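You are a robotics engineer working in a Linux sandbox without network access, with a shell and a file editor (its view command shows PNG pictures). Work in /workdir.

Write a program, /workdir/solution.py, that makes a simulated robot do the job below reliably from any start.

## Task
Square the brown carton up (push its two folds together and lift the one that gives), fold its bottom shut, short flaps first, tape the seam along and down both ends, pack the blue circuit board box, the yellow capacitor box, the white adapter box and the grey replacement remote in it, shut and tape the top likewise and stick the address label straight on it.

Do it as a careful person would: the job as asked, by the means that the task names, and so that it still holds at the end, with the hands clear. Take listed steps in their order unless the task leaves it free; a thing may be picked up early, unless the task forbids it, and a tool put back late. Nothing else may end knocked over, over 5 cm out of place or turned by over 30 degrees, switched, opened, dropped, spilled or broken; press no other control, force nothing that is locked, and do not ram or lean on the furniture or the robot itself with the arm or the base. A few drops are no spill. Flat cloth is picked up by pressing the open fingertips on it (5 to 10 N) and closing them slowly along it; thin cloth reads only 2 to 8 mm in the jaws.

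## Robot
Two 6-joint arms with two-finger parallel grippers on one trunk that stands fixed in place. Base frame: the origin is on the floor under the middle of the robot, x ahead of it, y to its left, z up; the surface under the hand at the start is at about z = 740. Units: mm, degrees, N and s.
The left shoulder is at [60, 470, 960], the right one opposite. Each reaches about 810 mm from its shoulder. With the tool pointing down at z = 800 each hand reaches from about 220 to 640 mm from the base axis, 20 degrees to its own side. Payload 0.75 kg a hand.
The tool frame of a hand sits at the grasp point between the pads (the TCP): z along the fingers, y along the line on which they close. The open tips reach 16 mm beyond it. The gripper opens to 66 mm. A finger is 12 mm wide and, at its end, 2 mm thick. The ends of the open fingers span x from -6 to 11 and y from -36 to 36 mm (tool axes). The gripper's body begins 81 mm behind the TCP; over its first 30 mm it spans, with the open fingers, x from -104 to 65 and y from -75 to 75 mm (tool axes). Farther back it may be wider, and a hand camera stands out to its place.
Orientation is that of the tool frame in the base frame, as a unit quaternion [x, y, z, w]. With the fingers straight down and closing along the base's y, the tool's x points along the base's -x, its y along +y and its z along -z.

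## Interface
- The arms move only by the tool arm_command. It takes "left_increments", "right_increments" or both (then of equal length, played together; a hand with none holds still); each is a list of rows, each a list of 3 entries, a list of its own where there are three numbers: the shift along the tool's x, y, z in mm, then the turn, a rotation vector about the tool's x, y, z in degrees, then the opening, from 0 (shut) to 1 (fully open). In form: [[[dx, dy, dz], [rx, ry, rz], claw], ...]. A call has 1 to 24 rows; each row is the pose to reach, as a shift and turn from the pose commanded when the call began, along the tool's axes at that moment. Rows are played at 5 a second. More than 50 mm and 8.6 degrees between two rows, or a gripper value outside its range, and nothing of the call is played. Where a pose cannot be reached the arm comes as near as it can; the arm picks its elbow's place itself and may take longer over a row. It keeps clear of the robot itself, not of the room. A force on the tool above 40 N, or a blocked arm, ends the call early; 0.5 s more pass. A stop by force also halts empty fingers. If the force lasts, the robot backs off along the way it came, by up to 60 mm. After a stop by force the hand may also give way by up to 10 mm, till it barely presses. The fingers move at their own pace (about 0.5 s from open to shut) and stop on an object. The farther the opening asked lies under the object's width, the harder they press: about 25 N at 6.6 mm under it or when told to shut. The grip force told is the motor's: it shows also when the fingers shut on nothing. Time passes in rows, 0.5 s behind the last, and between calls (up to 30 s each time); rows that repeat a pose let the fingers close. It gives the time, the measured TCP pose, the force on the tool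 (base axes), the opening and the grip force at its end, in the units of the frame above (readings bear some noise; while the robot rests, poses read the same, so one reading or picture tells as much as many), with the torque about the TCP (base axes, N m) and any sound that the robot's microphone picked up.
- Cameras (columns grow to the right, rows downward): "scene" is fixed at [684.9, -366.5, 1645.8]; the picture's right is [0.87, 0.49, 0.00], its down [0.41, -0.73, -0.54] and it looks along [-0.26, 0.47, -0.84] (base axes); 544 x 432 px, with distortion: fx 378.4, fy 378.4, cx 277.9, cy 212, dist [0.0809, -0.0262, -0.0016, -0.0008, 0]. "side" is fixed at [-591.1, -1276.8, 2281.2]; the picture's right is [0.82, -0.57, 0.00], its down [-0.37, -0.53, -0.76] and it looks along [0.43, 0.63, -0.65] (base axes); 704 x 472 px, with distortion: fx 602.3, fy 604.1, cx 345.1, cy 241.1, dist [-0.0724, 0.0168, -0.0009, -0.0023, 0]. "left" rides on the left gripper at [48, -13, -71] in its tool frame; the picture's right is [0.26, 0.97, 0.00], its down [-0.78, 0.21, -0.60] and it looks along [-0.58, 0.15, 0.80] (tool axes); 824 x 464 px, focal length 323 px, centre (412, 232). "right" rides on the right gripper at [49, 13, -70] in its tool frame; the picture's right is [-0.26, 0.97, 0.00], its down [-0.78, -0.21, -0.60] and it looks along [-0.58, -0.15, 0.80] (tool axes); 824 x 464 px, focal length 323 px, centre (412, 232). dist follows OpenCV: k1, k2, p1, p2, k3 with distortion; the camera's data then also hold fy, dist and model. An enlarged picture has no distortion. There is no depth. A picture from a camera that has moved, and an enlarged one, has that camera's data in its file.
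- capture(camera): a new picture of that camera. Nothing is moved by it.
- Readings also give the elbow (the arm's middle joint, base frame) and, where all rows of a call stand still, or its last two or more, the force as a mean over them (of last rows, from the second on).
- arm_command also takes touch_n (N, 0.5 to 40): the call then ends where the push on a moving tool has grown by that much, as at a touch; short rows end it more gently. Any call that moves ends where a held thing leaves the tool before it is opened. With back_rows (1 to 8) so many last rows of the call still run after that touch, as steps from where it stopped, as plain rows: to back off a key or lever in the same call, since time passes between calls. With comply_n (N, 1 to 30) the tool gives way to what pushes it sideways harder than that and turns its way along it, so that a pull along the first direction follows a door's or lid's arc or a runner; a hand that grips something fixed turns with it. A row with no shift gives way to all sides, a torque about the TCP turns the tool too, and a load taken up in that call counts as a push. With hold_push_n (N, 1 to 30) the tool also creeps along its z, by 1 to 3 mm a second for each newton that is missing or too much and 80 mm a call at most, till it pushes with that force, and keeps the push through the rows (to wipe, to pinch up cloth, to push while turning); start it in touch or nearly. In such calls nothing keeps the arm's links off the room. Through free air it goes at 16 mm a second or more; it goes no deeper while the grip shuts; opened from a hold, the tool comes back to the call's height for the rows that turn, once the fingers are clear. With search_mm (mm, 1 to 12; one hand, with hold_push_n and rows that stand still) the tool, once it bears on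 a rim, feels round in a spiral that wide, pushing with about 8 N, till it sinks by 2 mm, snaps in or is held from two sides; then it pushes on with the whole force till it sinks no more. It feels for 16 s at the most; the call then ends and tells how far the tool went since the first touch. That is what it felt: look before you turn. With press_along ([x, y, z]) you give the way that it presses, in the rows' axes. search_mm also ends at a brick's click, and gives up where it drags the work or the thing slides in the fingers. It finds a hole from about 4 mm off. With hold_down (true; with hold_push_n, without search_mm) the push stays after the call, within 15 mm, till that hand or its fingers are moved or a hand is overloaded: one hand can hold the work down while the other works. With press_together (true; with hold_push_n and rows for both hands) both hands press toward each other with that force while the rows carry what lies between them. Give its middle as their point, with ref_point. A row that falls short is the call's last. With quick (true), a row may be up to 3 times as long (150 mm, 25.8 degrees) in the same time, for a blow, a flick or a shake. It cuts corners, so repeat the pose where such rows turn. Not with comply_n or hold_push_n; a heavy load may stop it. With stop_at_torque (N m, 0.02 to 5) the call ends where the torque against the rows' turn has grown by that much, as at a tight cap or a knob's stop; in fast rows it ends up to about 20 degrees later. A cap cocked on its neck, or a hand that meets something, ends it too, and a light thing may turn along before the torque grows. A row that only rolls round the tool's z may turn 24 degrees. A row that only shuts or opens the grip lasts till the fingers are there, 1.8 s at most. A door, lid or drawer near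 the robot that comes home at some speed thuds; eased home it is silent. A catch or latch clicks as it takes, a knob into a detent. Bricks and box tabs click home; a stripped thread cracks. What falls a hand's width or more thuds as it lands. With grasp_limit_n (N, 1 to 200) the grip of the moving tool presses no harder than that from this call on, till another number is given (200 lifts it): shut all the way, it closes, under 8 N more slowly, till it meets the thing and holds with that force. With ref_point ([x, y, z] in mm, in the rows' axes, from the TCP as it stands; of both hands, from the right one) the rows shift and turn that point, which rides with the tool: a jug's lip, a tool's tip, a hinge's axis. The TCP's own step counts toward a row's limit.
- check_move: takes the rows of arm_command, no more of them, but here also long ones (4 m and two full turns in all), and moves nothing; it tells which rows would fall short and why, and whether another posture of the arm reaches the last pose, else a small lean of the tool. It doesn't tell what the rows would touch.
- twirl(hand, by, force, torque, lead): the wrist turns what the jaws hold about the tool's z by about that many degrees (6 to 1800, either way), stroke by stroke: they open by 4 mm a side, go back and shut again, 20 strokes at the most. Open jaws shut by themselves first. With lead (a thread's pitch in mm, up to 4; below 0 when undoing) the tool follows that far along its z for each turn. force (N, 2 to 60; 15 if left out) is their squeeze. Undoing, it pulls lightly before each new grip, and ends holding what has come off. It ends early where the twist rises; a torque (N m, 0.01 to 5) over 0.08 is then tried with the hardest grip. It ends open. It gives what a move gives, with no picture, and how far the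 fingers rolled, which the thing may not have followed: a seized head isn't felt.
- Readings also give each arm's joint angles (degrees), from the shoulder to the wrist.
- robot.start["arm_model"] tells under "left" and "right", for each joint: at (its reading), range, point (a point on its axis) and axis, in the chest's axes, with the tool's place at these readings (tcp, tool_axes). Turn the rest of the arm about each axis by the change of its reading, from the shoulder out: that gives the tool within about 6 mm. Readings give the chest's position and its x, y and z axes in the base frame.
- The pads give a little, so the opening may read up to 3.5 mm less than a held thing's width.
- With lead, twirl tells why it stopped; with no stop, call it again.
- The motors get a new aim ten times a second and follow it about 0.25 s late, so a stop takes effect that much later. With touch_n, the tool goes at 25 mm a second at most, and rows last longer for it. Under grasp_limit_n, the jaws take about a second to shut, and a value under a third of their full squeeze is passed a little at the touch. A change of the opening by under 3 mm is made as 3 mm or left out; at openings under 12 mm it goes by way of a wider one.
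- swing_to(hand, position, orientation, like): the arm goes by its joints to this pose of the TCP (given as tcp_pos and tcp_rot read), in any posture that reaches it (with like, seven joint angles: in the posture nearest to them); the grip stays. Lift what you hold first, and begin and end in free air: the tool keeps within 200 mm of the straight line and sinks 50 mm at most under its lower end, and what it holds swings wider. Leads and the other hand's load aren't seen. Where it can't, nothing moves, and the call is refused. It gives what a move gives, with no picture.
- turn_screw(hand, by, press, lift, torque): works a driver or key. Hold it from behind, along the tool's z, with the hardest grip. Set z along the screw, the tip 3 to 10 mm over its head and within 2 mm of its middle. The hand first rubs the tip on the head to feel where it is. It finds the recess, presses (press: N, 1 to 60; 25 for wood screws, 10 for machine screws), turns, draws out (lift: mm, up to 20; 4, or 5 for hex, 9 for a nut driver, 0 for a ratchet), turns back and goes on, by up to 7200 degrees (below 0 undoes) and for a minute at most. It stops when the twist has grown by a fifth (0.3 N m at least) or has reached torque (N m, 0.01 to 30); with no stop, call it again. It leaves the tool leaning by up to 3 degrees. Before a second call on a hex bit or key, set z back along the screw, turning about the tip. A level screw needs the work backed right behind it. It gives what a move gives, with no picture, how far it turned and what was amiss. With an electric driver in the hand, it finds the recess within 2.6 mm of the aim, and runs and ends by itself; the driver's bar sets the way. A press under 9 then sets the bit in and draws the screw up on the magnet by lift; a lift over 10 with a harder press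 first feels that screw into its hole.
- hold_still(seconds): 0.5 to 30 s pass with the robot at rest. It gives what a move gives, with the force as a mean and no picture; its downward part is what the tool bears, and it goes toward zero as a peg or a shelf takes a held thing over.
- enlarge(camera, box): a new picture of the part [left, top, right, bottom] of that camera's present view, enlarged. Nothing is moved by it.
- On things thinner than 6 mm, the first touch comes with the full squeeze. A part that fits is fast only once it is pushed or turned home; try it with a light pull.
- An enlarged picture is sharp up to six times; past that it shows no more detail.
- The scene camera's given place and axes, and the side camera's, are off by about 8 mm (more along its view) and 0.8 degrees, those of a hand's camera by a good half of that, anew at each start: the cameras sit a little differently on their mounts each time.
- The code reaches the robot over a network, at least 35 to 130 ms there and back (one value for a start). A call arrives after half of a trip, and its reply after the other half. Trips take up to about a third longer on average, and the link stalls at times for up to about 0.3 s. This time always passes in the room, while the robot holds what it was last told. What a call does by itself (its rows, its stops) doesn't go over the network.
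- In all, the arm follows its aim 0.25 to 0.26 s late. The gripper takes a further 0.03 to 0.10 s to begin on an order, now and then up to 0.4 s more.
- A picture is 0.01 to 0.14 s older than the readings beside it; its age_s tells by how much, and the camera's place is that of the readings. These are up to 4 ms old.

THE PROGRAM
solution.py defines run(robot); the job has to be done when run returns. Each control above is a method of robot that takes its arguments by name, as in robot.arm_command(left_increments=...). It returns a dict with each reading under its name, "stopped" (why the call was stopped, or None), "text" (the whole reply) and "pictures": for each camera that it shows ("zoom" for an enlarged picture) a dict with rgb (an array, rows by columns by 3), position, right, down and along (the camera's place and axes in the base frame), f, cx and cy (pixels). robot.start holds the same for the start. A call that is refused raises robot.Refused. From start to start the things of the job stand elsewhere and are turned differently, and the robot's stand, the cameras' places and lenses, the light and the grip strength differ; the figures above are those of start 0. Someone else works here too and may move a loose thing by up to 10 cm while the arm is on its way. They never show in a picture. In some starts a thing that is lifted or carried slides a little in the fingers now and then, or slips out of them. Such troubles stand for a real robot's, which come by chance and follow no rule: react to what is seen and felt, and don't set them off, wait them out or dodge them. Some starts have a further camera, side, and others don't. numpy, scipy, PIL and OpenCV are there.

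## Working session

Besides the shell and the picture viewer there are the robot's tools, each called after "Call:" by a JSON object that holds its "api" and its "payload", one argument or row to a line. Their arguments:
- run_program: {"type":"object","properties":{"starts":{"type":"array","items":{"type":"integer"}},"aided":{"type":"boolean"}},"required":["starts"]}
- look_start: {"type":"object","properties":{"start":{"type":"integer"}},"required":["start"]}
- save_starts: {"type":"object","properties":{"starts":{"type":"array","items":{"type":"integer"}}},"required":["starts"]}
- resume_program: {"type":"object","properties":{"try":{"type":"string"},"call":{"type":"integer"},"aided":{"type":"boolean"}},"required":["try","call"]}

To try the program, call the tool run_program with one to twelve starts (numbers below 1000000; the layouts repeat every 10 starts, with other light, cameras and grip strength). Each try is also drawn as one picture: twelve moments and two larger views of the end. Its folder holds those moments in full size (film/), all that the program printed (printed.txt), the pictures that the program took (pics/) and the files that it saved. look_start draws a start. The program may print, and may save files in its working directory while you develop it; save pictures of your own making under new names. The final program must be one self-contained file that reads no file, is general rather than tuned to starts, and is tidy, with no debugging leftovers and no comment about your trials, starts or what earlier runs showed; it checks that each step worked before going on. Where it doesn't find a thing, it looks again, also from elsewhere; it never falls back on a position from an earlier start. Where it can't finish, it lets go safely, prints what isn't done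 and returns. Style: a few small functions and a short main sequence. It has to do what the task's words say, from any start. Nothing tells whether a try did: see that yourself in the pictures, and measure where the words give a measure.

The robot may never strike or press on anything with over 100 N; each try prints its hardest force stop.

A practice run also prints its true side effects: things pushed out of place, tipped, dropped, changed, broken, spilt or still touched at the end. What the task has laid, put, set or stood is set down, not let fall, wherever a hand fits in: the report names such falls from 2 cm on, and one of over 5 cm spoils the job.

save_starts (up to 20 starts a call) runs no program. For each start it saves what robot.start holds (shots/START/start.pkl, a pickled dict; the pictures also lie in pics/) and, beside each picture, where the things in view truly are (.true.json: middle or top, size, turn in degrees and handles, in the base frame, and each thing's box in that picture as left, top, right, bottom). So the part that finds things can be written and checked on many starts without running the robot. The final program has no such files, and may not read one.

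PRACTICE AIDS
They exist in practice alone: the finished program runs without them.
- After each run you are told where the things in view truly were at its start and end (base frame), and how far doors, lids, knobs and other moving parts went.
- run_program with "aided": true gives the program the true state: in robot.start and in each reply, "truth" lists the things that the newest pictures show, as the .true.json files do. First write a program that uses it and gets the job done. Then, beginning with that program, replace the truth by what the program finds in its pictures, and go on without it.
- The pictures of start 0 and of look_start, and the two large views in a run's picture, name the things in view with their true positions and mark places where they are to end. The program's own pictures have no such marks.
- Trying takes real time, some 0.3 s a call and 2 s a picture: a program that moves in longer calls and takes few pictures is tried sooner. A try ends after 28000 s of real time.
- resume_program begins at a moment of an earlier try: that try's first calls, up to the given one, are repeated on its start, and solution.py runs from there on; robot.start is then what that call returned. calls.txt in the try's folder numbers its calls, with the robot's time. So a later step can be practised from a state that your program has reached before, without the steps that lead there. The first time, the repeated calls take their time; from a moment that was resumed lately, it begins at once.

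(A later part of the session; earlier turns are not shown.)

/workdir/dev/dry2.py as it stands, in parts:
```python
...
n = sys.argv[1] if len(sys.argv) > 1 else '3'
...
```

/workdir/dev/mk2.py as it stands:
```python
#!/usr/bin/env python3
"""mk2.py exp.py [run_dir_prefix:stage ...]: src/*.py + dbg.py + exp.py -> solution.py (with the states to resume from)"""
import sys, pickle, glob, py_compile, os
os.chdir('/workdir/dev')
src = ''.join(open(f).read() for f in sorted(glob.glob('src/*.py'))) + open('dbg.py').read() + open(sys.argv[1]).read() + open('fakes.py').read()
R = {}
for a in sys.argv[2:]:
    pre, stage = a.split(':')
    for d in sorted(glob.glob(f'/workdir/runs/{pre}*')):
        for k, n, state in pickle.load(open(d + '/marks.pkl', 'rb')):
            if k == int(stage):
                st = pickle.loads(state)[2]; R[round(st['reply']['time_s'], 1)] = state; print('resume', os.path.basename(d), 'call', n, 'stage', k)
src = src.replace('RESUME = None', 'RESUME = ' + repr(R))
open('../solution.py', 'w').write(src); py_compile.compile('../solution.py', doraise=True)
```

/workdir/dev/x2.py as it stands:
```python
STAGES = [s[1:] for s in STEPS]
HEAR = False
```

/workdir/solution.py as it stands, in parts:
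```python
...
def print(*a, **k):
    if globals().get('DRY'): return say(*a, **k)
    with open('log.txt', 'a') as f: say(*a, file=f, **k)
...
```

Call:
{"api": "run_program", "payload": {
  "starts": [144,122,101],
  "aided": true
}}

```text
start 144: the program ran to its end; ended at 603 s after 283 calls; force stops 0; side effects: so gun is still touched; picture: runs/083_start144/film.png
truly, at the start (base frame, mm): brown carton middle [346.0, 217.0, 742.0], turned -85.0 degrees; blue circuit board box middle [347.0, 505.0, 753.0], turned 112.0 degrees; brown carton inside top [301.0, 213.0, 818.0], turned -85.0 degrees; yellow capacitor box middle [499.0, 377.0, 755.0], turned 68.0 degrees; white adapter box middle [491.0, 510.0, 757.0], turned -87.0 degrees; grey replacement remote middle [446.0, -279.0, 749.0], turned -151.0 degrees; address label middle [638.0, 473.0, 815.0], turned -58.0 degrees; brown carton back bottom flap middle [270.0, 60.0, 751.0], turned to 0.0 degrees (shut 90.0, open 0.0); brown carton back wall middle [359.0, 68.0, 751.0], turned to 178.0 degrees (shut 90.0, open 0.0); brown carton back top flap middle [447.0, 75.0, 751.0], turned to 0.0 degrees (shut 90.0, open 0.0); brown carton front bottom flap middle [257.0, 209.0, 742.0], turned to 0.0 degrees (shut 90.0, open 0.0); red tape gun middle [414.0, -108.0, 769.0], turned -6.0 degrees; brown carton left bottom flap middle [258.0, 245.0, 748.0], turned to 0.0 degrees (shut 90.0, open 0.0); brown carton left wall middle [343.0, 252.0, 748.0], turned to 2.0 degrees (shut 90.0, open 0.0); brown carton front top flap middle [434.0, 225.0, 742.0], turned to 0.0 degrees (shut 90.0, open 0.0); brown carton left top flap middle [427.0, 259.0, 748.0], turned to 0.0 degrees (shut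 90.0, open 0.0)
truly, at the end (base frame, mm): brown carton middle [444.0, 40.0, 742.0], turned -92.0 degrees; blue circuit board box middle [347.0, 505.0, 753.0], turned 112.0 degrees; brown carton inside top [399.0, 42.0, 818.0], turned -92.0 degrees; yellow capacitor box middle [499.0, 377.0, 755.0], turned 68.0 degrees; white adapter box middle [491.0, 510.0, 757.0], turned -87.0 degrees; grey replacement remote middle [446.0, -279.0, 749.0], turned -151.0 degrees; address label middle [638.0, 473.0, 815.0], turned -58.0 degrees; red screen brush middle [268.0, -478.0, 785.0], turned -90.0 degrees; brown carton left bottom flap middle [362.0, 153.0, 819.0], turned to -0.0 degrees (shut 90.0, open 0.0); brown carton left wall middle [447.0, 151.0, 819.0], turned to 88.8 degrees (shut 90.0, open 0.0); brown carton back bottom flap middle [355.0, 40.0, 895.0], turned to 0.0 degrees (shut 90.0, open 0.0); brown carton left top flap middle [532.0, 148.0, 819.0], turned to -0.0 degrees (shut 90.0, open 0.0); brown carton back wall middle [444.0, 37.0, 895.0], turned to 91.2 degrees (shut 90.0, open 0.0); brown carton back top flap middle [532.0, 35.0, 895.0], turned to 0.0 degrees (shut 90.0, open 0.0); screen care caddy middle [452.0, -465.0, 755.0], turned -90.0 degrees; carton leaflet middle [692.0, 150.0, 873.0], turned -92.0 degrees
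truly, parts that move: brown carton back bottom flap turns from 90 (shut) to 0 (open) degrees: 0 at the start, 0 to 0 on the way, 0 at the end; brown carton back wall turns from 90 (shut) to 0 (open) degrees: 178 at the start, 45 to 178 on the way, 91.2 at the end; brown carton back top flap turns from 90 (shut) to 0 (open) degrees: 0 at the start, 0 to 0 on the way, 0 at the end; brown carton front bottom flap turns from 90 (shut) to 0 (open) degrees: 0 at the start, 0 to 1 on the way, 0.9 at the end; brown carton left bottom flap turns from 90 (shut) to 0 (open) degrees: 0 at the start, 0 to 0 on the way, -0 at the end; brown carton left wall turns from 90 (shut) to 0 (open) degrees: 2 at the start, 2 to 135 on the way, 88.8 at the end; brown carton front top flap turns from 90 (shut) to 0 (open) degrees: 0 at the start, 0 to 0.2 on the way, 0.2 at the end; brown carton left top flap turns from 90 (shut) to 0 (open) degrees: 0 at the start, 0 to 0 on the way, -0 at the end

start 122: the program ran to its end; ended at 655 s after 300 calls; force stops 0; side effects: so gun is still touched; picture: runs/083_start122/film.png
truly, at the start (base frame, mm): blue circuit board box middle [407.0, 483.0, 753.0], turned -96.0 degrees; brown carton inside top [460.0, 241.0, 818.0], turned -111.0 degrees; yellow capacitor box middle [521.0, 541.0, 755.0], turned 51.0 degrees; white adapter box middle [526.0, 425.0, 757.0], turned -94.0 degrees; grey replacement remote middle [469.0, -316.0, 749.0], turned 173.0 degrees; address label middle [679.0, 530.0, 815.0], turned -93.0 degrees; brown carton right bottom flap middle [357.0, 82.0, 744.0], turned to -0.0 degrees (shut 90.0, open 0.0); brown carton back bottom flap middle [366.0, 116.0, 751.0], turned to 0.0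 degrees (shut 90.0, open 0.0); brown carton back wall middle [449.0, 85.0, 751.0], turned to 178.0 degrees (shut 90.0, open 0.0); brown carton back top flap middle [532.0, 53.0, 751.0], turned to 0.0 degrees (shut 90.0, open 0.0); brown carton left bottom flap middle [435.0, 288.0, 748.0], turned to 0.0 degrees (shut 90.0, open 0.0); red tape gun middle [502.0, -151.0, 769.0], turned 0.0 degrees; brown carton front bottom flap middle [419.0, 256.0, 742.0], turned to 0.0 degrees (shut 90.0, open 0.0); brown carton left wall middle [514.0, 258.0, 748.0], turned to 2.0 degrees (shut 90.0, open 0.0); brown carton front top flap middle [585.0, 193.0, 742.0], turned to 0.0 degrees (shut 90.0, open 0.0); brown carton left top flap middle [594.0, 228.0, 748.0], turned to 0.0 degrees (shut 90.0, open 0.0)
truly, at the end (base frame, mm): brown carton middle [439.0, 38.0, 742.0], turned -90.0 degrees; blue circuit board box middle [407.0, 483.0, 753.0], turned -96.0 degrees; brown carton inside top [395.0, 38.0, 818.0], turned -90.0 degrees; yellow capacitor box middle [521.0, 541.0, 755.0], turned 51.0 degrees; white adapter box middle [526.0, 425.0, 757.0], turned -94.0 degrees; grey replacement remote middle [469.0, -316.0, 749.0], turned 173.0 degrees; address label middle [679.0, 530.0, 815.0], turned -93.0 degrees; brown carton left bottom flap middle [355.0, 154.0, 819.0], turned to -0.0 degrees (shut 90.0, open 0.0); green polish jar middle [372.0, -538.0, 769.0], turned -90.0 degrees; red screen brush middle [368.0, -478.0, 785.0], turned -90.0 degrees; brown carton left wall middle [440.0, 153.0, 819.0], turned to 92.7 degrees (shut 90.0, open 0.0); brown carton back bottom flap middle [351.0, 46.0, 895.0], turned to 0.0 degrees (shut 90.0, open 0.0); brown carton left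 top flap middle [525.0, 153.0, 819.0], turned to -0.0 degrees (shut 90.0, open 0.0); brown carton back wall middle [439.0, 45.0, 895.0], turned to 87.3 degrees (shut 90.0, open 0.0); brown carton back top flap middle [528.0, 45.0, 895.0], turned to 0.0 degrees (shut 90.0, open 0.0); screen care caddy middle [552.0, -465.0, 755.0], turned -90.0 degrees
truly, parts that move: brown carton right bottom flap turns from 90 (shut) to 0 (open) degrees: -0 at the start, -0 to -0 on the way, 0 at the end; brown carton back bottom flap turns from 90 (shut) to 0 (open) degrees: 0 at the start, 0 to 0 on the way, 0 at the end; brown carton back wall turns from 90 (shut) to 0 (open) degrees: 178 at the start, 45 to 178 on the way, 87.3 at the end; brown carton back top flap turns from 90 (shut) to 0 (open) degrees: 0 at the start, 0 to 0 on the way, 0 at the end; brown carton left bottom flap turns from 90 (shut) to 0 (open) degrees: 0 at the start, 0 to 0 on the way, -0 at the end; brown carton front bottom flap turns from 90 (shut) to 0 (open) degrees: 0 at the start, 0 to 0.2 on the way, 0.2 at the end; brown carton left wall turns from 90 (shut) to 0 (open) degrees: 2 at the start, 2 to 135 on the way, 92.7 at the end; brown carton front top flap turns from 90 (shut) to 0 (open) degrees: 0 at the start, 0 to 0.7 on the way, 0.7 at the end

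start 101: the program ran to its end; ended at 606 s after 282 calls; force stops 0; side effects: so gun is still touched; picture: runs/083_start101/film.png
truly, at the start (base frame, mm): brown carton middle [434.0, 219.0, 742.0], turned -74.0 degrees; blue circuit board box middle [373.0, 432.0, 753.0], turned -88.0 degrees; brown carton inside top [391.0, 206.0, 818.0], turned -74.0 degrees; yellow capacitor box middle [481.0, 403.0, 755.0], turned 22.0 degrees; white adapter box middle [512.0, 499.0, 757.0], turned 15.0 degrees; grey replacement remote middle [482.0, -283.0, 749.0], turned -173.0 degrees; address label middle [688.0, 494.0, 815.0], turned -123.0 degrees; brown carton back bottom flap middle [391.0, 50.0, 751.0], turned to 0.0 degrees (shut 90.0, open 0.0); brown carton right bottom flap middle [405.0, 18.0, 744.0], turned to -0.0 degrees (shut 90.0, open 0.0); brown carton back wall middle [477.0, 75.0, 751.0], turned to 178.0 degrees (shut 90.0, open 0.0); brown carton front bottom flap middle [349.0, 194.0, 742.0], turned to 0.0 degrees (shut 90.0, open 0.0); brown carton right wall middle [487.0, 41.0, 744.0], turned to 2.0 degrees (shut 90.0, open 0.0); brown carton left bottom flap middle [343.0, 229.0, 748.0], turned to 0.0 degrees (shut 90.0, open 0.0); red tape gun middle [497.0, -147.0, 769.0], turned 11.0 degrees; brown carton left wall middle [424.0, 253.0, 748.0], turned to 2.0 degrees (shut 90.0, open 0.0); brown carton back top flap middle [562.0, 101.0, 751.0], turned to 0.0 degrees (shut 90.0, open 0.0)
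truly, at the end (base frame, mm): brown carton middle [446.0, 40.0, 742.0], turned -91.0 degrees; blue circuit board box middle [373.0, 432.0, 753.0], turned -88.0 degrees; brown carton inside top [401.0, 41.0, 818.0], turned -91.0 degrees; yellow capacitor box middle [481.0, 403.0, 755.0], turned 22.0 degrees; white adapter box middle [512.0, 499.0, 757.0], turned 15.0 degrees; grey replacement remote middle [482.0, -283.0, 749.0], turned -173.0 degrees; address label middle [688.0, 494.0, 815.0], turned -123.0 degrees; brown carton left bottom flap middle [362.0, 153.0, 819.0], turned to -0.0 degrees (shut 90.0, open 0.0); green polish jar middle [372.0, -538.0, 769.0], turned -90.0 degrees; red screen brush middle [368.0, -478.0, 785.0], turned -90.0 degrees; brown carton left wall middle [447.0, 153.0, 819.0], turned to 90.3 degrees (shut 90.0, open 0.0); brown carton back bottom flap middle [357.0, 42.0, 895.0], turned to 0.0 degrees (shut 90.0, open 0.0); brown carton left top flap middle [532.0, 152.0, 819.0], turned to -0.0 degrees (shut 90.0, open 0.0); brown carton back wall middle [446.0, 41.0, 895.0], turned to 89.7 degrees (shut 90.0, open 0.0); brown carton back top flap middle [535.0, 40.0, 895.0], turned to 0.0 degrees (shut 90.0, open 0.0); brown carton front bottom flap middle [357.0, 41.0, 742.0], turned to 0.8 degrees (shut 90.0, open 0.0)
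truly, parts that move: brown carton back bottom flap turns from 90 (shut) to 0 (open) degrees: 0 at the start, 0 to 0 on the way, 0 at the end; brown carton right bottom flap turns from 90 (shut) to 0 (open) degrees: -0 at the start, -0 to -0 on the way, 0 at the end; brown carton back wall turns from 90 (shut) to 0 (open) degrees: 178 at the start, 45 to 178 on the way, 89.7 at the end; brown carton front bottom flap turns from 90 (shut) to 0 (open) degrees: 0 at the start, 0 to 0.9 on the way, 0.8 at the end; brown carton right wall turns from 90 (shut) to 0 (open) degrees: 2 at the start, 2 to 135 on the way, 90.3 at the end; brown carton left bottom flap turns from 90 (shut) to 0 (open) degrees: 0 at the start, 0 to 0 on the way, -0 at the end; brown carton left wall turns from 90 (shut) to 0 (open) degrees: 2 at the start, 2 to 135 on the way, 90.3 at the end; brown carton back top flap turns from 90 (shut) to 0 (open) degrees: 0 at the start, 0 to 0 on the way, 0 at the end
```

```bash
cd /workdir; for s in 144 122 101; do echo == $s; cut -c1-190 runs/083_start$s/log.txt | sed -E 's/ROLLER[^r]*yaw-?[0-9]+//' | grep -v "push\| up l\| 90 l\|^-- [056]" | head -42; done
```

```text
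== 144
calibration 16430 0.16 2788 3770
-- 1 clear_gun_away
1 153s gun [ 415.  -109.1  797.9   -5.2] q0.91 2 | red ta[ 414 -108  769]y-6.0t0
2 190s gun [ 414.9 -110.4  794.8   -5.3] q0.96 2 | red ta[ 414 -108  769]y-6.0t0
3 200s lift r:e[ 0 -1 -4]F[  3   8 -11]w22  red ta[ 413 -109  795]y-5.0t1 w2
4 212s laid l:e[-2  2  8]F[ 1  0 -1]w66  c[346 217 742]y-85t0 red ta[  19 -175  862]y21.0t0 w2
5 217s gun [  19.6 -177.   890.3   20.9] q0.96 2 | red ta[  19 -175  862]y21.0t0
-- 2 alt_home
6 242s gun [  19.5 -176.8  889.8   21.2] q0.97 2 | red ta[  19 -175  862]y21.0t0
7 251s lift l:e[-2  2  8]F[0 0 1]w66  c[346 217 742]y-85t0 red ta[  19 -173  883]y20.0t9 w2
8 262s laid r:e[-3 -1 -2]F[-1  0  8]w22  red ta[ 409 -110  769]y-7.0t1 w2
9 267s gun [ 411.8 -112.9  793.4   -6. ] q0.93 2 | red ta[ 409 -110  769]y-7.0t0
-- 3 alt_park
10 292s gun [ 411.2 -112.8  792.6   -5.8] q0.95 2 | red ta[ 409 -110  769]y-7.0t0
11 302s lift r:e[-1 -3 -5]F[ 1  0 -9]w22  red ta[ 408 -113  787]y-7.0t8 w2
12 314s laid l:e[-3  2  8]F[0 0 0]w66  c[346 217 742]y-85t0 red ta[  19 -179  862]y20.0t2 w2
13 319s gun [  19.8 -181.8  889.5   21. ] q0.95 2 | red ta[  19 -180  862]y20.0t0
-- 4 clear_gun_away
14 333s lying [345.8 219.1 738.2  95.3   2. ] q0.97 3 | w2
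15 333s lying [346.1 219.3 740.   95.3   1.8] q0.97 3 | w2
16 333s lying [346.  217.3 739.7  95.4   1.9] q0.97 3 | w2
17 367s lying [437.4 121.3 739.9  94.9   2. ] q0.96 3 | c[436 126 742]y-85t0 w2
19 397s lift l:e[-1  1  0]F[-6 13 19]w53 r:e[ 4 -2  6]F[ -1 -10   1]w53  c[435 134 742]y-86t0 w42
21 416s lying [440.  126.6 739.5  94.5  30.8] q0.95 3 | c[437 131 742]y-86t0 w30
-- 7 forced
22 416s lying [439.5 126.8 739.4  94.6  30.8] q0.96 3 | c[437 131 742]y-86t0 w30
23 450s 88 l:e[ 0 -2 -2]F[2 5 1]w53 r:e[ -7   1 -10]F[ -7 -13   2]w66  w94
24 457s eased l:e[ 1  1 -4]F[ 7 -6 -4]w53 r:e[-2  1 -4]F[ 8  3 -2]w66  c[440  35 742]y-90t0 w37
25 470s lying [442.3  29.6 739.5  89.7  37.9] q0.96 3 | c[440  35 742]y-90t0 w37
26 500s 88 l:e[-1 -6  4]F[2 0 2]w53 r:e[-10   7  -7]F[ -8 -10   1]w66  w99
28 508s 135 l:e[2 1 0]F[ 1  0 -4]w53 r:e[ 2 -4  2]F[ -8 -14  18]w65  c[442  32 742]y-92t0 w135
29 603s lying [447.1  39.2 740.6  87.4  88.5] q0.97 3 | c[444  40 742]y-92t0 w89
== 122
calibration 13225 0.21 2152 2370
-- 1 clear_gun_away
1 157s gun [ 510.4 -156.   800.3   -0.4] q0.92 2 | red ta[ 502 -151  769]y0.0t0
2 192s gun [ 508.3 -157.6  799.8   -0. ] q0.96 2 | red ta[ 502 -151  769]y0.0t0
3 201s lift r:e[ 0  0 -6]F[  4   5 -10]w22  red ta[ 502 -151  787]y1.0t7 w2
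4 214s laid l:e[-3  1  9]F[ 0 -1  0]w66  red ta[  14 -178  862]y21.0t0 w2
5 218s gun [  18.7 -180.3  890.1   21.3] q0.86 2 | red ta[  14 -178  862]y21.0t0
-- 2 alt_home
6 243s gun [  17.9 -180.1  890.2   21.2] q0.94 2 | red ta[  14 -178  862]y21.0t0
7 253s lift l:e[-4  1 10]F[0 1 0]w66  red ta[  14 -176  884]y22.0t9 w2
8 267s laid r:e[-2  0  4]F[-7 -5 18]w22  red ta[ 499 -151  769]y0.0t0 w2
9 271s gun [ 507.2 -158.3  798.4   -0.3] q0.92 2 | red ta[ 499 -152  769]y0.0t0
-- 3 alt_park
10 294s gun [ 506.2 -158.1  799.    -0.1] q0.94 2 | red ta[ 499 -152  769]y0.0t0
11 303s lift r:e[-2  2 -4]F[ 0  1 -9]w22  red ta[ 499 -150  788]y0.0t8 w2
TXT 314.5 right hand out of reach, approached as far as the arm can: row 13 (row 13: the arm would meet the robot's body; short by 6.0 mm an
12 314s laid l:e[-4  1 10]F[ 0 -1  1]w66  red ta[  16 -181  862]y21.0t1 w2
13 319s gun [  19.4 -182.8  890.4   21.2] q0.91 2 | red ta[  16 -181  862]y21.0t0
-- 4 clear_gun_away
14 334s lying [512.7 218.5 742.   68.5   2.4] q0.97 3 | w2
15 334s lying [512.6 218.8 739.8  68.4   2.8] q0.97 3 | w2
16 334s lying [512.1 218.8 740.2  68.5   2.3] q0.97 3 | w2
17 368s lying [449.9 129.1 740.9  71.4   2.3] q0.97 3 | c[443 138 742]y-108t0 w2
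19 397s lift l:e[3 0 2]F[-6 14 12]w53 r:e[ 6  2 10]F[ -4 -13   3]w53  c[446 146 742]y-108t0 w43
21 417s lying [453.5 137.6 740.   71.6  29.1] q0.97 3 | c[445 146 742]y-107t0 w28
-- 7 forced
22 417s lying [453.4 137.3 740.2  71.5  28.9] q0.97 3 | c[445 146 742]y-107t0 w28
23 454s 88 l:e[1 1 1]F[-4 14  7]w52 r:e[ 8 -8  9]F[ -8 -24  14]w66  c[433  43 760]y-88t6 w76
24 461s eased l:e[-1  2 -5]F[ 8 -4 -4]w53 r:e[ 1  0 -4]F[ 6  2 -3]w66  c[430  42 742]y-90t0 w31
25 474s lying [435.1  32.3 740.1  90.7  32.8] q0.96 3 | c[430  42 742]y-90t0 w31
26 503s 88 l:e[1 1 0]F[-4 14  6]w52 r:e[ 5 -5  9]F[ -7 -22  13]w66  c[438  42 759]y-88t6 w78
27 509s eased l:e[-1  1 -6]F[ 7 -5 -5]w53 r:e[-2  0 -2]F[ 6  1 -3]w66  c[435  41 742]y-89t0 w31
28 523s lying [440.6  33.  740.4  90.6  33.1] q0.96 3 | c[435  41 742]y-89t0 w31
29 552s 88 l:e[ 1 -5  1]F[0 4 1]w53 r:e[-6  2 -7]F[ -6 -10   1]w66  c[432  36 747]y-90t0 w92
31 560s 135 l:e[ 3  0 -2]F[ 3 -1 -4]w53 r:e[ 3 -6  4]F[ -9 -14  20]w65  c[440  35 742]y-90t0 w135
32 654s lying [447.5  33.9 741.3  87.8  91.4] q0.96 3 | c[439  38 742]y-90t0 w93
== 101
calibration 11922 0.17 1488 2877
-- 1 clear_gun_away
1 156s gun [ 502.1 -151.2  798.3   10.6] q0.91 2 | red ta[ 497 -147  769]y11.0t0
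2 191s gun [ 502.2 -151.8  798.    10.9] q0.97 2 | red ta[ 497 -147  769]y11.0t0
3 201s lift r:e[-1  0 -5]F[  5   6 -12]w22  red ta[ 497 -149  790]y11.0t6 w2
4 214s laid l:e[-3  1  7]F[ 0 -1 -1]w66  red ta[  16 -178  862]y20.0t1 w2
5 218s gun [  19.3 -180.9  890.3   20.4] q0.96 2 | red ta[  16 -178  862]y20.0t0
-- 2 alt_home
6 242s gun [  19.6 -181.   890.3   20.8] q0.97 2 | red ta[  16 -178  862]y20.0t0
7 253s lift l:e[-3  1  7]F[ 0  0 -1]w66  red ta[  17 -179  883]y20.0t9 w2
8 266s laid r:e[-2 -1  1]F[-2 -2 17]w22  red ta[ 493 -150  769]y10.0t0 w2
9 270s gun [ 498.7 -154.5  797.3   10.4] q0.92 2 | red ta[ 494 -150  769]y10.0t0
-- 3 alt_park
10 292s gun [ 498.4 -154.6  797.3   10.6] q0.94 2 | red ta[ 494 -150  769]y10.0t0
11 303s lift r:e[-2  0 -5]F[-2 -1 -9]w22  red ta[ 494 -150  785]y10.0t7 w2
12 316s laid l:e[-3  1  8]F[0 0 0]w66  red ta[  19 -181  861]y20.0t1 w2
13 320s gun [  22.2 -183.8  890.4   20.2] q0.94 2 | red ta[  19 -181  862]y20.0t0
-- 4 clear_gun_away
14 334s lying [438.4 218.1 739.  106.6   2.3] q0.99 3 | w2
15 334s lying [438.2 218.2 739.7 106.6   2.8] q0.99 3 | w2
16 334s lying [438.1 218.3 740.  106.6   2.3] q0.99 3 | w2
17 368s lying [446.8 122.  741.3 108.6   2.4] q0.96 3 | c[440 130 742]y-71t0 w2
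19 397s lift l:e[0 2 3]F[-12  12  15]w52 r:e[ 2 -2  6]F[ -1 -10   0]w53  w40
21 416s lying [447.5 128.9 740.5 109.1  29.3] q0.96 3 | c[442 136 742]y-71t0 w28
-- 7 forced
22 416s lying [447.4 128.8 740.3 109.1  29.4] q0.97 3 | c[442 136 742]y-71t0 w28
23 452s 88 l:e[-1 -5  1]F[2 3 0]w53 r:e[-8  0 -6]F[ -9 -12   2]w66  w93
24 459s eased l:e[-1  1 -4]F[ 6 -6 -5]w53 r:e[-1  0 -1]F[ 8  3 -3]w66  c[438  38 742]y-89t0 w36
25 472s lying [441.   32.7 740.3  90.9  37.5] q0.97 3 | c[438  38 742]y-89t0 w36
26 502s 88 l:e[ 0 -3  1]F[2 5 2]w53 r:e[-4  2 -4]F[ -8 -13   3]w66  w94
28 510s 135 l:e[ 0  0 -4]F[ 0  0 -5]w53 r:e[ 3 -2  5]F[-5 -9 18]w65  c[445  37 742]y-90t0 w135
29 606s lying [450.5  38.1 741.4  88.2  89. ] q0.96 3 | c[446  40 742]y-91t0 w90
```

```bash
cd /workdir/dev; cat > final.py <<'E'
#!/usr/bin/env python3
"""final.py: src/*.py without the development hooks -> solution.py"""
import glob, re, py_compile, ast, os
os.chdir('/workdir/dev')
src = ''.join(open(f).read() for f in sorted(glob.glob('src/*.py')))
src = ''.join(l for l in src.splitlines(True) if not re.match(r'\s*(seen|probe|note)\(', l))
assert not re.search(r'\b(seen|probe|note)\(', src)
open('../solution.py', 'w').write(src); py_compile.compile('../solution.py', doraise=True)
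tree = ast.parse(src)
names = [n.id for n in ast.walk(tree) if isinstance(n, ast.Name) and isinstance(n.ctx, ast.Load)] + [n.attr for n in ast.walk(tree) if isinstance(n, ast.Attribute) and isinstance(n.ctx, ast.Load)]
defs = [n.name for n in ast.walk(tree) if isinstance(n, (ast.FunctionDef, ast.ClassDef))] + [n.id for n in ast.walk(tree) if isinstance(n, ast.Name) and isinstance(n.ctx, ast.Store)]
print('unused:', sorted({d for d in defs if d not in names and not d.startswith('_')}))
import builtins, symtable
G = {}; exec(src, G)
def walk(t):
    for s in t.get_symbols():
        if s.is_global() and s.is_referenced() and s.get_name() not in G and not hasattr(builtins, s.get_name()): print('UNDEFINED', s.get_name(), t.get_name())
        if t.get_type() == 'function' and s.is_local() and not s.is_referenced() and not s.get_name().startswith(('_', '.')) and not any(s.get_name() in [x.get_name() for x in c.get_symbols()] for c in t.get_children()): print('idle local', s.get_name(), t.get_name())
    for c in t.get_children(): walk(c)
walk(symtable.symtable(src, 's', 'exec'))
print(len(src.splitlines()), 'lines; longest', max(map(len, src.splitlines())))
E
chmod +x final.py; ./mk2.py x2.py; ./dry2.py 3 | cut -c1-160; ./final.py; awk 'length>135' ../solution.py | cut -c1-170
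```

```text
 dry done 516 calls 1256 s
unused: ['run']
UNDEFINED x top
UNDEFINED y top
UNDEFINED lean top
idle local self limbs
idle local self plan
idle local share plan
idle local k plan
idle local i plan
idle local p0 play
idle local R0 play
idle local found calibrate
idle local score best
idle local pixel drawing
idle local x disc
idle local y disc
idle local radius disc
idle local heights disc
idle local p carton_shape
idle local C carton_shape
idle local middle views_of
idle local radius views_of
idle local bot see_gun
idle local angles see_gun
idle local start swing_gun
idle local ready swing_gun
idle local angle swing_gun
idle local turns fold_sides
idle local k sweep
idle local down sweep
idle local down against
idle local radius genexpr
idle local box clamp
idle local z clamp
idle local roll clamp
idle local pitch clamp
idle local gap clamp
idle local force clamp
idle local spots clearance
idle local p grasping
idle local along grasping
idle local toward stick_label
idle local p stick_label
1584 lines; longest 140
        fits = cv2.matchTemplate(view.sample(colours, plan) + np.float32(np.random.rand(size, size, 3) / 8), image, cv2.TM_CCOEFF_NORMED)
        bot.both((Way(left + u * 10 + Z * 15), Way(right - u * 30 + Z * 10)), (Way(left + u * 20 + Z * 150), Way(right - u * 70 + Z * 120)))
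        return box.poke(*near + Z * height, toward, 23, push=inward * force), box.poke(*far + Z * height, 100, lean, push=inward2 * force)
    bot.both(at(start, 32), *[at(angle, force=np.interp(angle - start, (20, 70), (0, 7))) for angle in np.linspace(start, to, 16)], step=12)
    aim = min((a for a in range(-60, 61) if abs(a - azimuth(end - SHOULDER['left'])) > 12 and end[1] - (HAND + TIP) * sin(a) < WALL - 35),
        ways = [pinching(box.at(-38, LABEL_ASIDE, 6 + z), toward, pitch) for z, pitch in ((110, 20), (50, 17), (30, 20), (15, 25), (6, 30))]
```

Call:
{"api": "run_program", "payload": {
  "starts": [70,71,72,73,74,75,76,77,78,79,80,81],
  "aided": false
}}

```text
start 70: the program ran to its end; ended at 2072 s after 860 calls; force stops 0; side effects: none; picture: runs/084_start70/film.png
truly, at the start (base frame, mm): brown carton middle [383.0, 173.0, 742.0], turned -71.0 degrees; blue circuit board box middle [421.0, 536.0, 753.0], turned 1.0 degrees; brown carton inside top [341.0, 158.0, 818.0], turned -71.0 degrees; yellow capacitor box middle [404.0, 434.0, 755.0], turned -85.0 degrees; white adapter box middle [517.0, 406.0, 757.0], turned -98.0 degrees; grey replacement remote middle [389.0, -308.0, 749.0], turned -174.0 degrees; address label middle [603.0, 458.0, 815.0], turned -85.0 degrees; brown carton back bottom flap middle [348.0, 2.0, 751.0], turned to 0.0 degrees (shut 90.0, open 0.0); brown carton front bottom flap middle [299.0, 144.0, 742.0], turned to 0.0 degrees (shut 90.0, open 0.0); brown carton back wall middle [432.0, 31.0, 751.0], turned to 178.0 degrees (shut 90.0, open 0.0); brown carton left bottom flap middle [292.0, 178.0, 748.0], turned to 0.0 degrees (shut 90.0, open 0.0); brown carton left wall middle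 [372.0, 206.0, 748.0], turned to 2.0 degrees (shut 90.0, open 0.0); brown carton back top flap middle [516.0, 60.0, 751.0], turned to 0.0 degrees (shut 90.0, open 0.0); red tape gun middle [474.0, -123.0, 769.0], turned -7.0 degrees; brown carton front top flap middle [467.0, 202.0, 742.0], turned to 0.0 degrees (shut 90.0, open 0.0); brown carton left top flap middle [452.0, 234.0, 748.0], turned to 0.0 degrees (shut 90.0, open 0.0)
truly, at the end (base frame, mm): brown carton middle [457.0, 47.0, 792.0], turned -180.0 degrees; blue circuit board box middle [454.0, 126.0, 756.0], turned -90.0 degrees; brown carton inside top [456.0, 124.0, 748.0], turned -180.0 degrees; yellow capacitor box middle [524.0, 123.0, 762.0], turned -91.0 degrees; white adapter box middle [378.0, 139.0, 764.0], turned -84.0 degrees; grey replacement remote middle [458.0, 115.0, 789.0], turned 179.0 degrees; address label middle [456.0, 92.0, 845.0], turned -89.0 degrees; brown carton back top flap middle [450.0, 162.0, 843.0], turned to 90.1 degrees (shut 90.0, open 0.0); green polish jar middle [322.0, -538.0, 769.0], turned -90.0 degrees; red screen brush middle [318.0, -478.0, 785.0], turned -90.0 degrees; brown carton right top flap middle [380.0, 125.0, 839.0], turned to 89.9 degrees (shut 90.0, open 0.0); brown carton back wall middle [450.0, 201.0, 792.0], turned to 92.3 degrees (shut 90.0, open 0.0); brown carton left top flap middle [527.0, 123.0, 839.0], turned to 89.9 degrees (shut 90.0, open 0.0); brown carton front top flap middle [457.0, 85.0, 843.0], turned to 90.2 degrees (shut 90.0, open 0.0); brown carton right wall middle [342.0, 123.0, 792.0], turned to 87.7 degrees (shut 90.0, open 0.0); brown carton back bottom flap middle [450.0, 162.0, 742.0], turned to 90.0 degrees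 (shut 90.0, open 0.0)
truly, parts that move: brown carton back bottom flap turns from 90 (shut) to 0 (open) degrees: 0 at the start, -2.5 to 90.4 on the way, 90 at the end; brown carton front bottom flap turns from 90 (shut) to 0 (open) degrees: 0 at the start, -1.5 to 90.4 on the way, 90 at the end; brown carton back wall turns from 90 (shut) to 0 (open) degrees: 178 at the start, 45 to 178 on the way, 92.3 at the end; brown carton left bottom flap turns from 90 (shut) to 0 (open) degrees: 0 at the start, 0 to 146 on the way, 89.7 at the end; brown carton left wall turns from 90 (shut) to 0 (open) degrees: 2 at the start, 2 to 135 on the way, 87.7 at the end; brown carton back top flap turns from 90 (shut) to 0 (open) degrees: 0 at the start, -90.9 to 90.3 on the way, 90.1 at the end; brown carton front top flap turns from 90 (shut) to 0 (open) degrees: 0 at the start, -92.3 to 90.3 on the way, 90.2 at the end; brown carton left top flap turns from 90 (shut) to 0 (open) degrees: 0 at the start, -67.7 to 122.5 on the way, 89.9 at the end
The carton is packed, taped and labelled.

start 71: the program ran to its end; ended at 2104 s after 878 calls; force stops 0; side effects: none; picture: runs/084_start71/film.png
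truly, at the start (base frame, mm): brown carton middle [434.0, 219.0, 742.0], turned -74.0 degrees; blue circuit board box middle [374.0, 432.0, 753.0], turned -88.0 degrees; brown carton inside top [391.0, 206.0, 818.0], turned -74.0 degrees; yellow capacitor box middle [481.0, 403.0, 755.0], turned 22.0 degrees; white adapter box middle [512.0, 499.0, 757.0], turned 14.0 degrees; grey replacement remote middle [482.0, -283.0, 749.0], turned -173.0 degrees; address label middle [688.0, 493.0, 815.0], turned -123.0 degrees; brown carton back bottom flap middle [391.0, 50.0, 751.0], turned to 0.0 degrees (shut 90.0, open 0.0); brown carton right bottom flap middle [405.0, 17.0, 744.0], turned to -0.0 degrees (shut 90.0, open 0.0); brown carton front bottom flap middle [349.0, 194.0, 742.0], turned to 0.0 degrees (shut 90.0, open 0.0); brown carton back wall middle [477.0, 75.0, 751.0], turned to 178.0 degrees (shut 90.0, open 0.0); brown carton left bottom flap middle [343.0, 228.0, 748.0], turned to 0.0 degrees (shut 90.0, open 0.0); brown carton right wall middle [487.0, 41.0, 744.0], turned to 2.0 degrees (shut 90.0, open 0.0); brown carton left wall middle [424.0, 253.0, 748.0], turned to 2.0 degrees (shut 90.0, open 0.0); brown carton back top flap middle [562.0, 100.0, 751.0], turned to 0.0 degrees (shut 90.0, open 0.0); red tape gun middle [497.0, -148.0, 769.0], turned 11.0 degrees
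truly, at the end (base frame, mm): brown carton middle [452.0, 47.0, 792.0], turned 180.0 degrees; blue circuit board box middle [449.0, 128.0, 756.0], turned -90.0 degrees; brown carton inside top [452.0, 124.0, 748.0], turned 180.0 degrees; yellow capacitor box middle [518.0, 125.0, 762.0], turned -90.0 degrees; white adapter box middle [377.0, 127.0, 764.0], turned -93.0 degrees; grey replacement remote middle [457.0, 115.0, 789.0], turned 180.0 degrees; address label middle [450.0, 93.0, 845.0], turned -92.0 degrees; brown carton back top flap middle [446.0, 163.0, 843.0], turned to 90.1 degrees (shut 90.0, open 0.0); brown carton right top flap middle [375.0, 126.0, 839.0], turned to 89.9 degrees (shut 90.0, open 0.0); brown carton back wall middle [446.0, 201.0, 792.0], turned to 92.5 degrees (shut 90.0, open 0.0); red screen brush middle [368.0, -478.0, 785.0], turned -90.0 degrees; brown carton front top flap middle [452.0, 86.0, 843.0], turned to 90.2 degrees (shut 90.0, open 0.0); brown carton left top flap middle [523.0, 123.0, 839.0], turned to 89.9 degrees (shut 90.0, open 0.0); brown carton right wall middle [337.0, 124.0, 792.0], turned to 87.5 degrees (shut 90.0, open 0.0); brown carton back bottom flap middle [446.0, 163.0, 742.0], turned to 90.0 degrees (shut 90.0, open 0.0); brown carton right bottom flap middle [375.0, 126.0, 745.0], turned to 89.7 degrees (shut 90.0, open 0.0)
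truly, parts that move: brown carton back bottom flap turns from 90 (shut) to 0 (open) degrees: 0 at the start, -2.5 to 90.4 on the way, 90 at the end; brown carton right bottom flap turns from 90 (shut) to 0 (open) degrees: -0 at the start, -0 to 152.7 on the way, 89.7 at the end; brown carton front bottom flap turns from 90 (shut) to 0 (open) degrees: 0 at the start, -1.5 to 90.4 on the way, 90 at the end; brown carton back wall turns from 90 (shut) to 0 (open) degrees: 178 at the start, 45 to 178 on the way, 92.5 at the end; brown carton left bottom flap turns from 90 (shut) to 0 (open) degrees: 0 at the start, 0 to 147.2 on the way, 89.7 at the end; brown carton right wall turns from 90 (shut) to 0 (open) degrees: 2 at the start, 2 to 135 on the way, 87.5 at the end; brown carton left wall turns from 90 (shut) to 0 (open) degrees: 2 at the start, 2 to 135 on the way, 87.5 at the end; brown carton back top flap turns from 90 (shut) to 0 (open) degrees: 0 at the start, -92.7 to 90.7 on the way, 90.1 at the end
The carton is packed, taped and labelled.

start 72: the program ran to its end; ended at 2100 s after 883 calls; force stops 0; side effects: none; picture: runs/084_start72/film.png
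truly, at the start (base frame, mm): brown carton middle [502.0, 225.0, 742.0], turned -111.0 degrees; blue circuit board box middle [407.0, 483.0, 753.0], turned -96.0 degrees; brown carton inside top [460.0, 241.0, 818.0], turned -111.0 degrees; yellow capacitor box middle [521.0, 541.0, 755.0], turned 51.0 degrees; white adapter box middle [526.0, 425.0, 757.0], turned -94.0 degrees; grey replacement remote middle [469.0, -316.0, 749.0], turned 173.0 degrees; address label middle [679.0, 530.0, 815.0], turned -93.0 degrees; brown carton right bottom flap middle [357.0, 82.0, 744.0], turned to -0.0 degrees (shut 90.0, open 0.0); brown carton back bottom flap middle [366.0, 116.0, 751.0], turned to 0.0 degrees (shut 90.0, open 0.0); brown carton right wall middle [436.0, 52.0, 744.0], turned to 2.0 degrees (shut 90.0, open 0.0); brown carton back wall middle [449.0, 85.0, 751.0], turned to 178.0 degrees (shut 90.0, open 0.0); brown carton right top flap middle [516.0, 22.0, 744.0], turned to -0.0 degrees (shut 90.0, open 0.0); brown carton left bottom flap middle [435.0, 288.0, 748.0], turned to 0.0 degrees (shut 90.0, open 0.0); brown carton back top flap middle [532.0, 53.0, 751.0], turned to 0.0 degrees (shut 90.0, open 0.0); brown carton front bottom flap middle [419.0, 256.0, 742.0], turned to 0.0 degrees (shut 90.0, open 0.0); red tape gun middle [502.0, -151.0, 769.0], turned 0.0 degrees
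truly, at the end (base frame, mm): brown carton middle [448.0, 49.0, 792.0], turned -179.0 degrees; blue circuit board box middle [444.0, 130.0, 756.0], turned -89.0 degrees; brown carton inside top [447.0, 125.0, 748.0], turned -179.0 degrees; yellow capacitor box middle [516.0, 127.0, 762.0], turned 91.0 degrees; white adapter box middle [374.0, 126.0, 764.0], turned -88.0 degrees; grey replacement remote middle [452.0, 117.0, 789.0], turned -179.0 degrees; address label middle [449.0, 93.0, 845.0], turned -90.0 degrees; brown carton back top flap middle [440.0, 164.0, 843.0], turned to 90.1 degrees (shut 90.0, open 0.0); brown carton right top flap middle [370.0, 126.0, 839.0], turned to 89.9 degrees (shut 90.0, open 0.0); green polish jar middle [372.0, -538.0, 769.0], turned -90.0 degrees; brown carton back wall middle [440.0, 202.0, 792.0], turned to 92.5 degrees (shut 90.0, open 0.0); red screen brush middle [368.0, -478.0, 785.0], turned -90.0 degrees; brown carton front top flap middle [448.0, 87.0, 843.0], turned to 90.2 degrees (shut 90.0, open 0.0); brown carton left top flap middle [518.0, 125.0, 839.0], turned to 89.9 degrees (shut 90.0, open 0.0); brown carton right wall middle [332.0, 124.0, 792.0], turned to 87.5 degrees (shut 90.0, open 0.0); brown carton back bottom flap middle [440.0, 164.0, 742.0], turned to 90.0 degrees (shut 90.0, open 0.0)
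truly, parts that move: brown carton right bottom flap turns from 90 (shut) to 0 (open) degrees: -0 at the start, -0 to 152.5 on the way, 89.7 at the end; brown carton back bottom flap turns from 90 (shut) to 0 (open) degrees: 0 at the start, -2.5 to 90.4 on the way, 90 at the end; brown carton right wall turns from 90 (shut) to 0 (open) degrees: 2 at the start, 2 to 135 on the way, 87.5 at the end; brown carton back wall turns from 90 (shut) to 0 (open) degrees: 178 at the start, 45 to 178 on the way, 92.5 at the end; brown carton right top flap turns from 90 (shut) to 0 (open) degrees: -0 at the start, -67.3 to 119.8 on the way, 89.9 at the end; brown carton left bottom flap turns from 90 (shut) to 0 (open) degrees: 0 at the start, -0.1 to 147.2 on the way, 89.7 at the end; brown carton back top flap turns from 90 (shut) to 0 (open) degrees: 0 at the start, -93.7 to 90.8 on the way, 90.1 at the end; brown carton front bottom flap turns from 90 (shut) to 0 (open) degrees: 0 at the start, -1.5 to 90.4 on the way, 90 at the end
The carton is packed, taped and labelled.

start 73: the program ran to its end; ended at 2087 s after 863 calls; force stops 0; side effects: none; picture: runs/084_start73/film.png
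truly, at the start (base frame, mm): brown carton middle [421.0, 206.0, 742.0], turned -83.0 degrees; blue circuit board box middle [354.0, 543.0, 753.0], turned 30.0 degrees; brown carton inside top [376.0, 201.0, 818.0], turned -83.0 degrees; yellow capacitor box middle [340.0, 414.0, 755.0], turned -103.0 degrees; white adapter box middle [496.0, 416.0, 757.0], turned -49.0 degrees; grey replacement remote middle [451.0, -303.0, 749.0], turned -15.0 degrees; address label middle [614.0, 496.0, 815.0], turned -73.0 degrees; brown carton back bottom flap middle [350.0, 47.0, 751.0], turned to 0.0 degrees (shut 90.0, open 0.0); brown carton right bottom flap middle [358.0, 13.0, 744.0], turned to -0.0 degrees (shut 90.0, open 0.0); brown carton back wall middle [438.0, 57.0, 751.0], turned to 178.0 degrees (shut 90.0, open 0.0); brown carton front bottom flap middle [333.0, 196.0, 742.0], turned to 0.0 degrees (shut 90.0, open 0.0); brown carton right wall middle [442.0, 22.0, 744.0], turned to 2.0 degrees (shut 90.0, open 0.0); brown carton left bottom flap middle [332.0, 231.0, 748.0], turned to 0.0 degrees (shut 90.0, open 0.0); brown carton left wall middle [417.0, 241.0, 748.0], turned to 2.0 degrees (shut 90.0, open 0.0); brown carton back top flap middle [526.0, 68.0, 751.0], turned to 0.0 degrees (shut 90.0, open 0.0); brown carton right top flap middle [527.0, 32.0, 744.0], turned to -0.0 degrees (shut 90.0, open 0.0)
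truly, at the end (base frame, mm): brown carton middle [450.0, 41.0, 792.0], turned 180.0 degrees; blue circuit board box middle [445.0, 116.0, 756.0], turned -90.0 degrees; brown carton inside top [450.0, 117.0, 748.0], turned 180.0 degrees; yellow capacitor box middle [516.0, 116.0, 762.0], turned -91.0 degrees; white adapter box middle [373.0, 117.0, 764.0], turned -92.0 degrees; grey replacement remote middle [443.0, 109.0, 789.0], turned -2.0 degrees; address label middle [451.0, 82.0, 845.0], turned -91.0 degrees; brown carton back top flap middle [444.0, 156.0, 843.0], turned to 90.0 degrees (shut 90.0, open 0.0); red screen brush middle [318.0, -478.0, 785.0], turned -90.0 degrees; brown carton right top flap middle [374.0, 119.0, 839.0], turned to 89.9 degrees (shut 90.0, open 0.0); brown carton back wall middle [444.0, 194.0, 792.0], turned to 92.4 degrees (shut 90.0, open 0.0); brown carton front top flap middle [450.0, 79.0, 843.0], turned to 90.2 degrees (shut 90.0, open 0.0); brown carton left top flap middle [521.0, 116.0, 839.0], turned to 89.9 degrees (shut 90.0, open 0.0); brown carton right wall middle [335.0, 118.0, 792.0], turned to 87.6 degrees (shut 90.0, open 0.0); brown carton back bottom flap middle [444.0, 156.0, 742.0], turned to 90.0 degrees (shut 90.0, open 0.0); brown carton right bottom flap middle [374.0, 119.0, 745.0], turned to 89.7 degrees (shut 90.0, open 0.0)
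truly, parts that move: brown carton back bottom flap turns from 90 (shut) to 0 (open) degrees: 0 at the start, -2.5 to 90.4 on the way, 90 at the end; brown carton right bottom flap turns from 90 (shut) to 0 (open) degrees: -0 at the start, -0 to 152.8 on the way, 89.7 at the end; brown carton back wall turns from 90 (shut) to 0 (open) degrees: 178 at the start, 45 to 178 on the way, 92.4 at the end; brown carton front bottom flap turns from 90 (shut) to 0 (open) degrees: 0 at the start, -1.5 to 90.4 on the way, 90 at the end; brown carton right wall turns from 90 (shut) to 0 (open) degrees: 2 at the start, 2 to 135 on the way, 87.6 at the end; brown carton left bottom flap turns from 90 (shut) to 0 (open) degrees: 0 at the start, 0 to 150.5 on the way, 89.7 at the end; brown carton left wall turns from 90 (shut) to 0 (open) degrees: 2 at the start, 2 to 135 on the way, 87.6 at the end; brown carton back top flap turns from 90 (shut) to 0 (open) degrees: 0 at the start, -93.1 to 90.3 on the way, 90 at the end
The carton is packed, taped and labelled.

start 74: the program ran to its end; ended at 2092 s after 881 calls; force stops 0; side effects: none; picture: runs/084_start74/film.png
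truly, at the start (base frame, mm): brown carton middle [346.0, 217.0, 742.0], turned -85.0 degrees; blue circuit board box middle [347.0, 505.0, 753.0], turned 112.0 degrees; brown carton inside top [301.0, 213.0, 818.0], turned -85.0 degrees; yellow capacitor box middle [499.0, 377.0, 755.0], turned 68.0 degrees; white adapter box middle [491.0, 510.0, 757.0], turned -87.0 degrees; grey replacement remote middle [446.0, -279.0, 749.0], turned -151.0 degrees; address label middle [638.0, 473.0, 815.0], turned -58.0 degrees; brown carton back bottom flap middle [270.0, 60.0, 751.0], turned to 0.0 degrees (shut 90.0, open 0.0); brown carton right bottom flap middle [277.0, 25.0, 744.0], turned to -0.0 degrees (shut 90.0, open 0.0); brown carton back wall middle [359.0, 68.0, 751.0], turned to 178.0 degrees (shut 90.0, open 0.0); brown carton right wall middle [362.0, 32.0, 744.0], turned to 2.0 degrees (shut 90.0, open 0.0); brown carton back top flap middle [447.0, 75.0, 751.0], turned to 0.0 degrees (shut 90.0, open 0.0); brown carton front bottom flap middle [257.0, 209.0, 742.0], turned to 0.0 degrees (shut 90.0, open 0.0); red tape gun middle [414.0, -108.0, 769.0], turned -6.0 degrees; brown carton left bottom flap middle [258.0, 245.0, 748.0], turned to 0.0 degrees (shut 90.0, open 0.0); brown carton left top flap middle [427.0, 259.0, 748.0], turned to 0.0 degrees (shut 90.0, open 0.0)
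truly, at the end (base frame, mm): brown carton middle [451.0, 50.0, 792.0], turned -179.0 degrees; blue circuit board box middle [447.0, 128.0, 756.0], turned 91.0 degrees; brown carton inside top [450.0, 127.0, 748.0], turned -179.0 degrees; yellow capacitor box middle [516.0, 131.0, 762.0], turned 89.0 degrees; white adapter box middle [376.0, 127.0, 764.0], turned -88.0 degrees; grey replacement remote middle [461.0, 113.0, 789.0], turned 179.0 degrees; address label middle [454.0, 92.0, 845.0], turned -89.0 degrees; brown carton back top flap middle [444.0, 165.0, 843.0], turned to 90.1 degrees (shut 90.0, open 0.0); green polish jar middle [272.0, -538.0, 769.0], turned -90.0 degrees; red screen brush middle [268.0, -478.0, 785.0], turned -90.0 degrees; brown carton right top flap middle [374.0, 127.0, 839.0], turned to 89.9 degrees (shut 90.0, open 0.0); brown carton back wall middle [444.0, 203.0, 792.0], turned to 92.4 degrees (shut 90.0, open 0.0); brown carton front top flap middle [451.0, 88.0, 843.0], turned to 90.2 degrees (shut 90.0, open 0.0); brown carton left top flap middle [521.0, 126.0, 839.0], turned to 89.9 degrees (shut 90.0, open 0.0); brown carton right wall middle [336.0, 126.0, 792.0], turned to 87.6 degrees (shut 90.0, open 0.0); brown carton back bottom flap middle [444.0, 165.0, 742.0], turned to 90.0 degrees (shut 90.0, open 0.0)
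truly, parts that move: brown carton back bottom flap turns from 90 (shut) to 0 (open) degrees: 0 at the start, -3 to 90.4 on the way, 90 at the end; brown carton right bottom flap turns from 90 (shut) to 0 (open) degrees: -0 at the start, -0 to 152.9 on the way, 89.7 at the end; brown carton back wall turns from 90 (shut) to 0 (open) degrees: 178 at the start, 45 to 178 on the way, 92.4 at the end; brown carton right wall turns from 90 (shut) to 0 (open) degrees: 2 at the start, 2 to 135 on the way, 87.6 at the end; brown carton back top flap turns from 90 (shut) to 0 (open) degrees: 0 at the start, -91.2 to 90.7 on the way, 90.1 at the end; brown carton front bottom flap turns from 90 (shut) to 0 (open) degrees: 0 at the start, -1.5 to 90.4 on the way, 90 at the end; brown carton left bottom flap turns from 90 (shut) to 0 (open) degrees: 0 at the start, 0 to 144.7 on the way, 89.7 at the end; brown carton left top flap turns from 90 (shut) to 0 (open) degrees: 0 at the start, -69.5 to 122.3 on the way, 89.9 at the end
The carton is packed, taped and labelled.

start 75: the program ran to its end; ended at 2093 s after 902 calls; force stops 0; side effects: none; picture: runs/084_start75/film.png
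truly, at the start (base frame, mm): brown carton middle [492.0, 212.0, 742.0], turned -87.0 degrees; blue circuit board box middle [491.0, 545.0, 753.0], turned 180.0 degrees; brown carton inside top [447.0, 209.0, 818.0], turned -87.0 degrees; yellow capacitor box middle [353.0, 436.0, 755.0], turned 43.0 degrees; white adapter box middle [509.0, 401.0, 757.0], turned -34.0 degrees; grey replacement remote middle [486.0, -249.0, 749.0], turned -179.0 degrees; address label middle [653.0, 466.0, 815.0], turned -111.0 degrees; green polish jar middle [322.0, -538.0, 769.0], turned -90.0 degrees; red screen brush middle [318.0, -478.0, 785.0], turned -90.0 degrees; screen care caddy middle [502.0, -465.0, 755.0], turned -90.0 degrees; brown carton left bottom flap middle [405.0, 242.0, 748.0], turned to 0.0 degrees (shut 90.0, open 0.0); brown carton left wall middle [490.0, 247.0, 748.0], turned to 2.0 degrees (shut 90.0, open 0.0); brown carton front bottom flap middle [403.0, 207.0, 742.0], turned to 0.0 degrees (shut 90.0, open 0.0); caddy leaflet middle [747.0, -360.0, 873.0], turned -90.0 degrees; brown carton left top flap middle [575.0, 251.0, 748.0], turned to 0.0 degrees (shut 90.0, open 0.0); label feeder middle [678.0, 457.0, 777.0], turned -111.0 degrees
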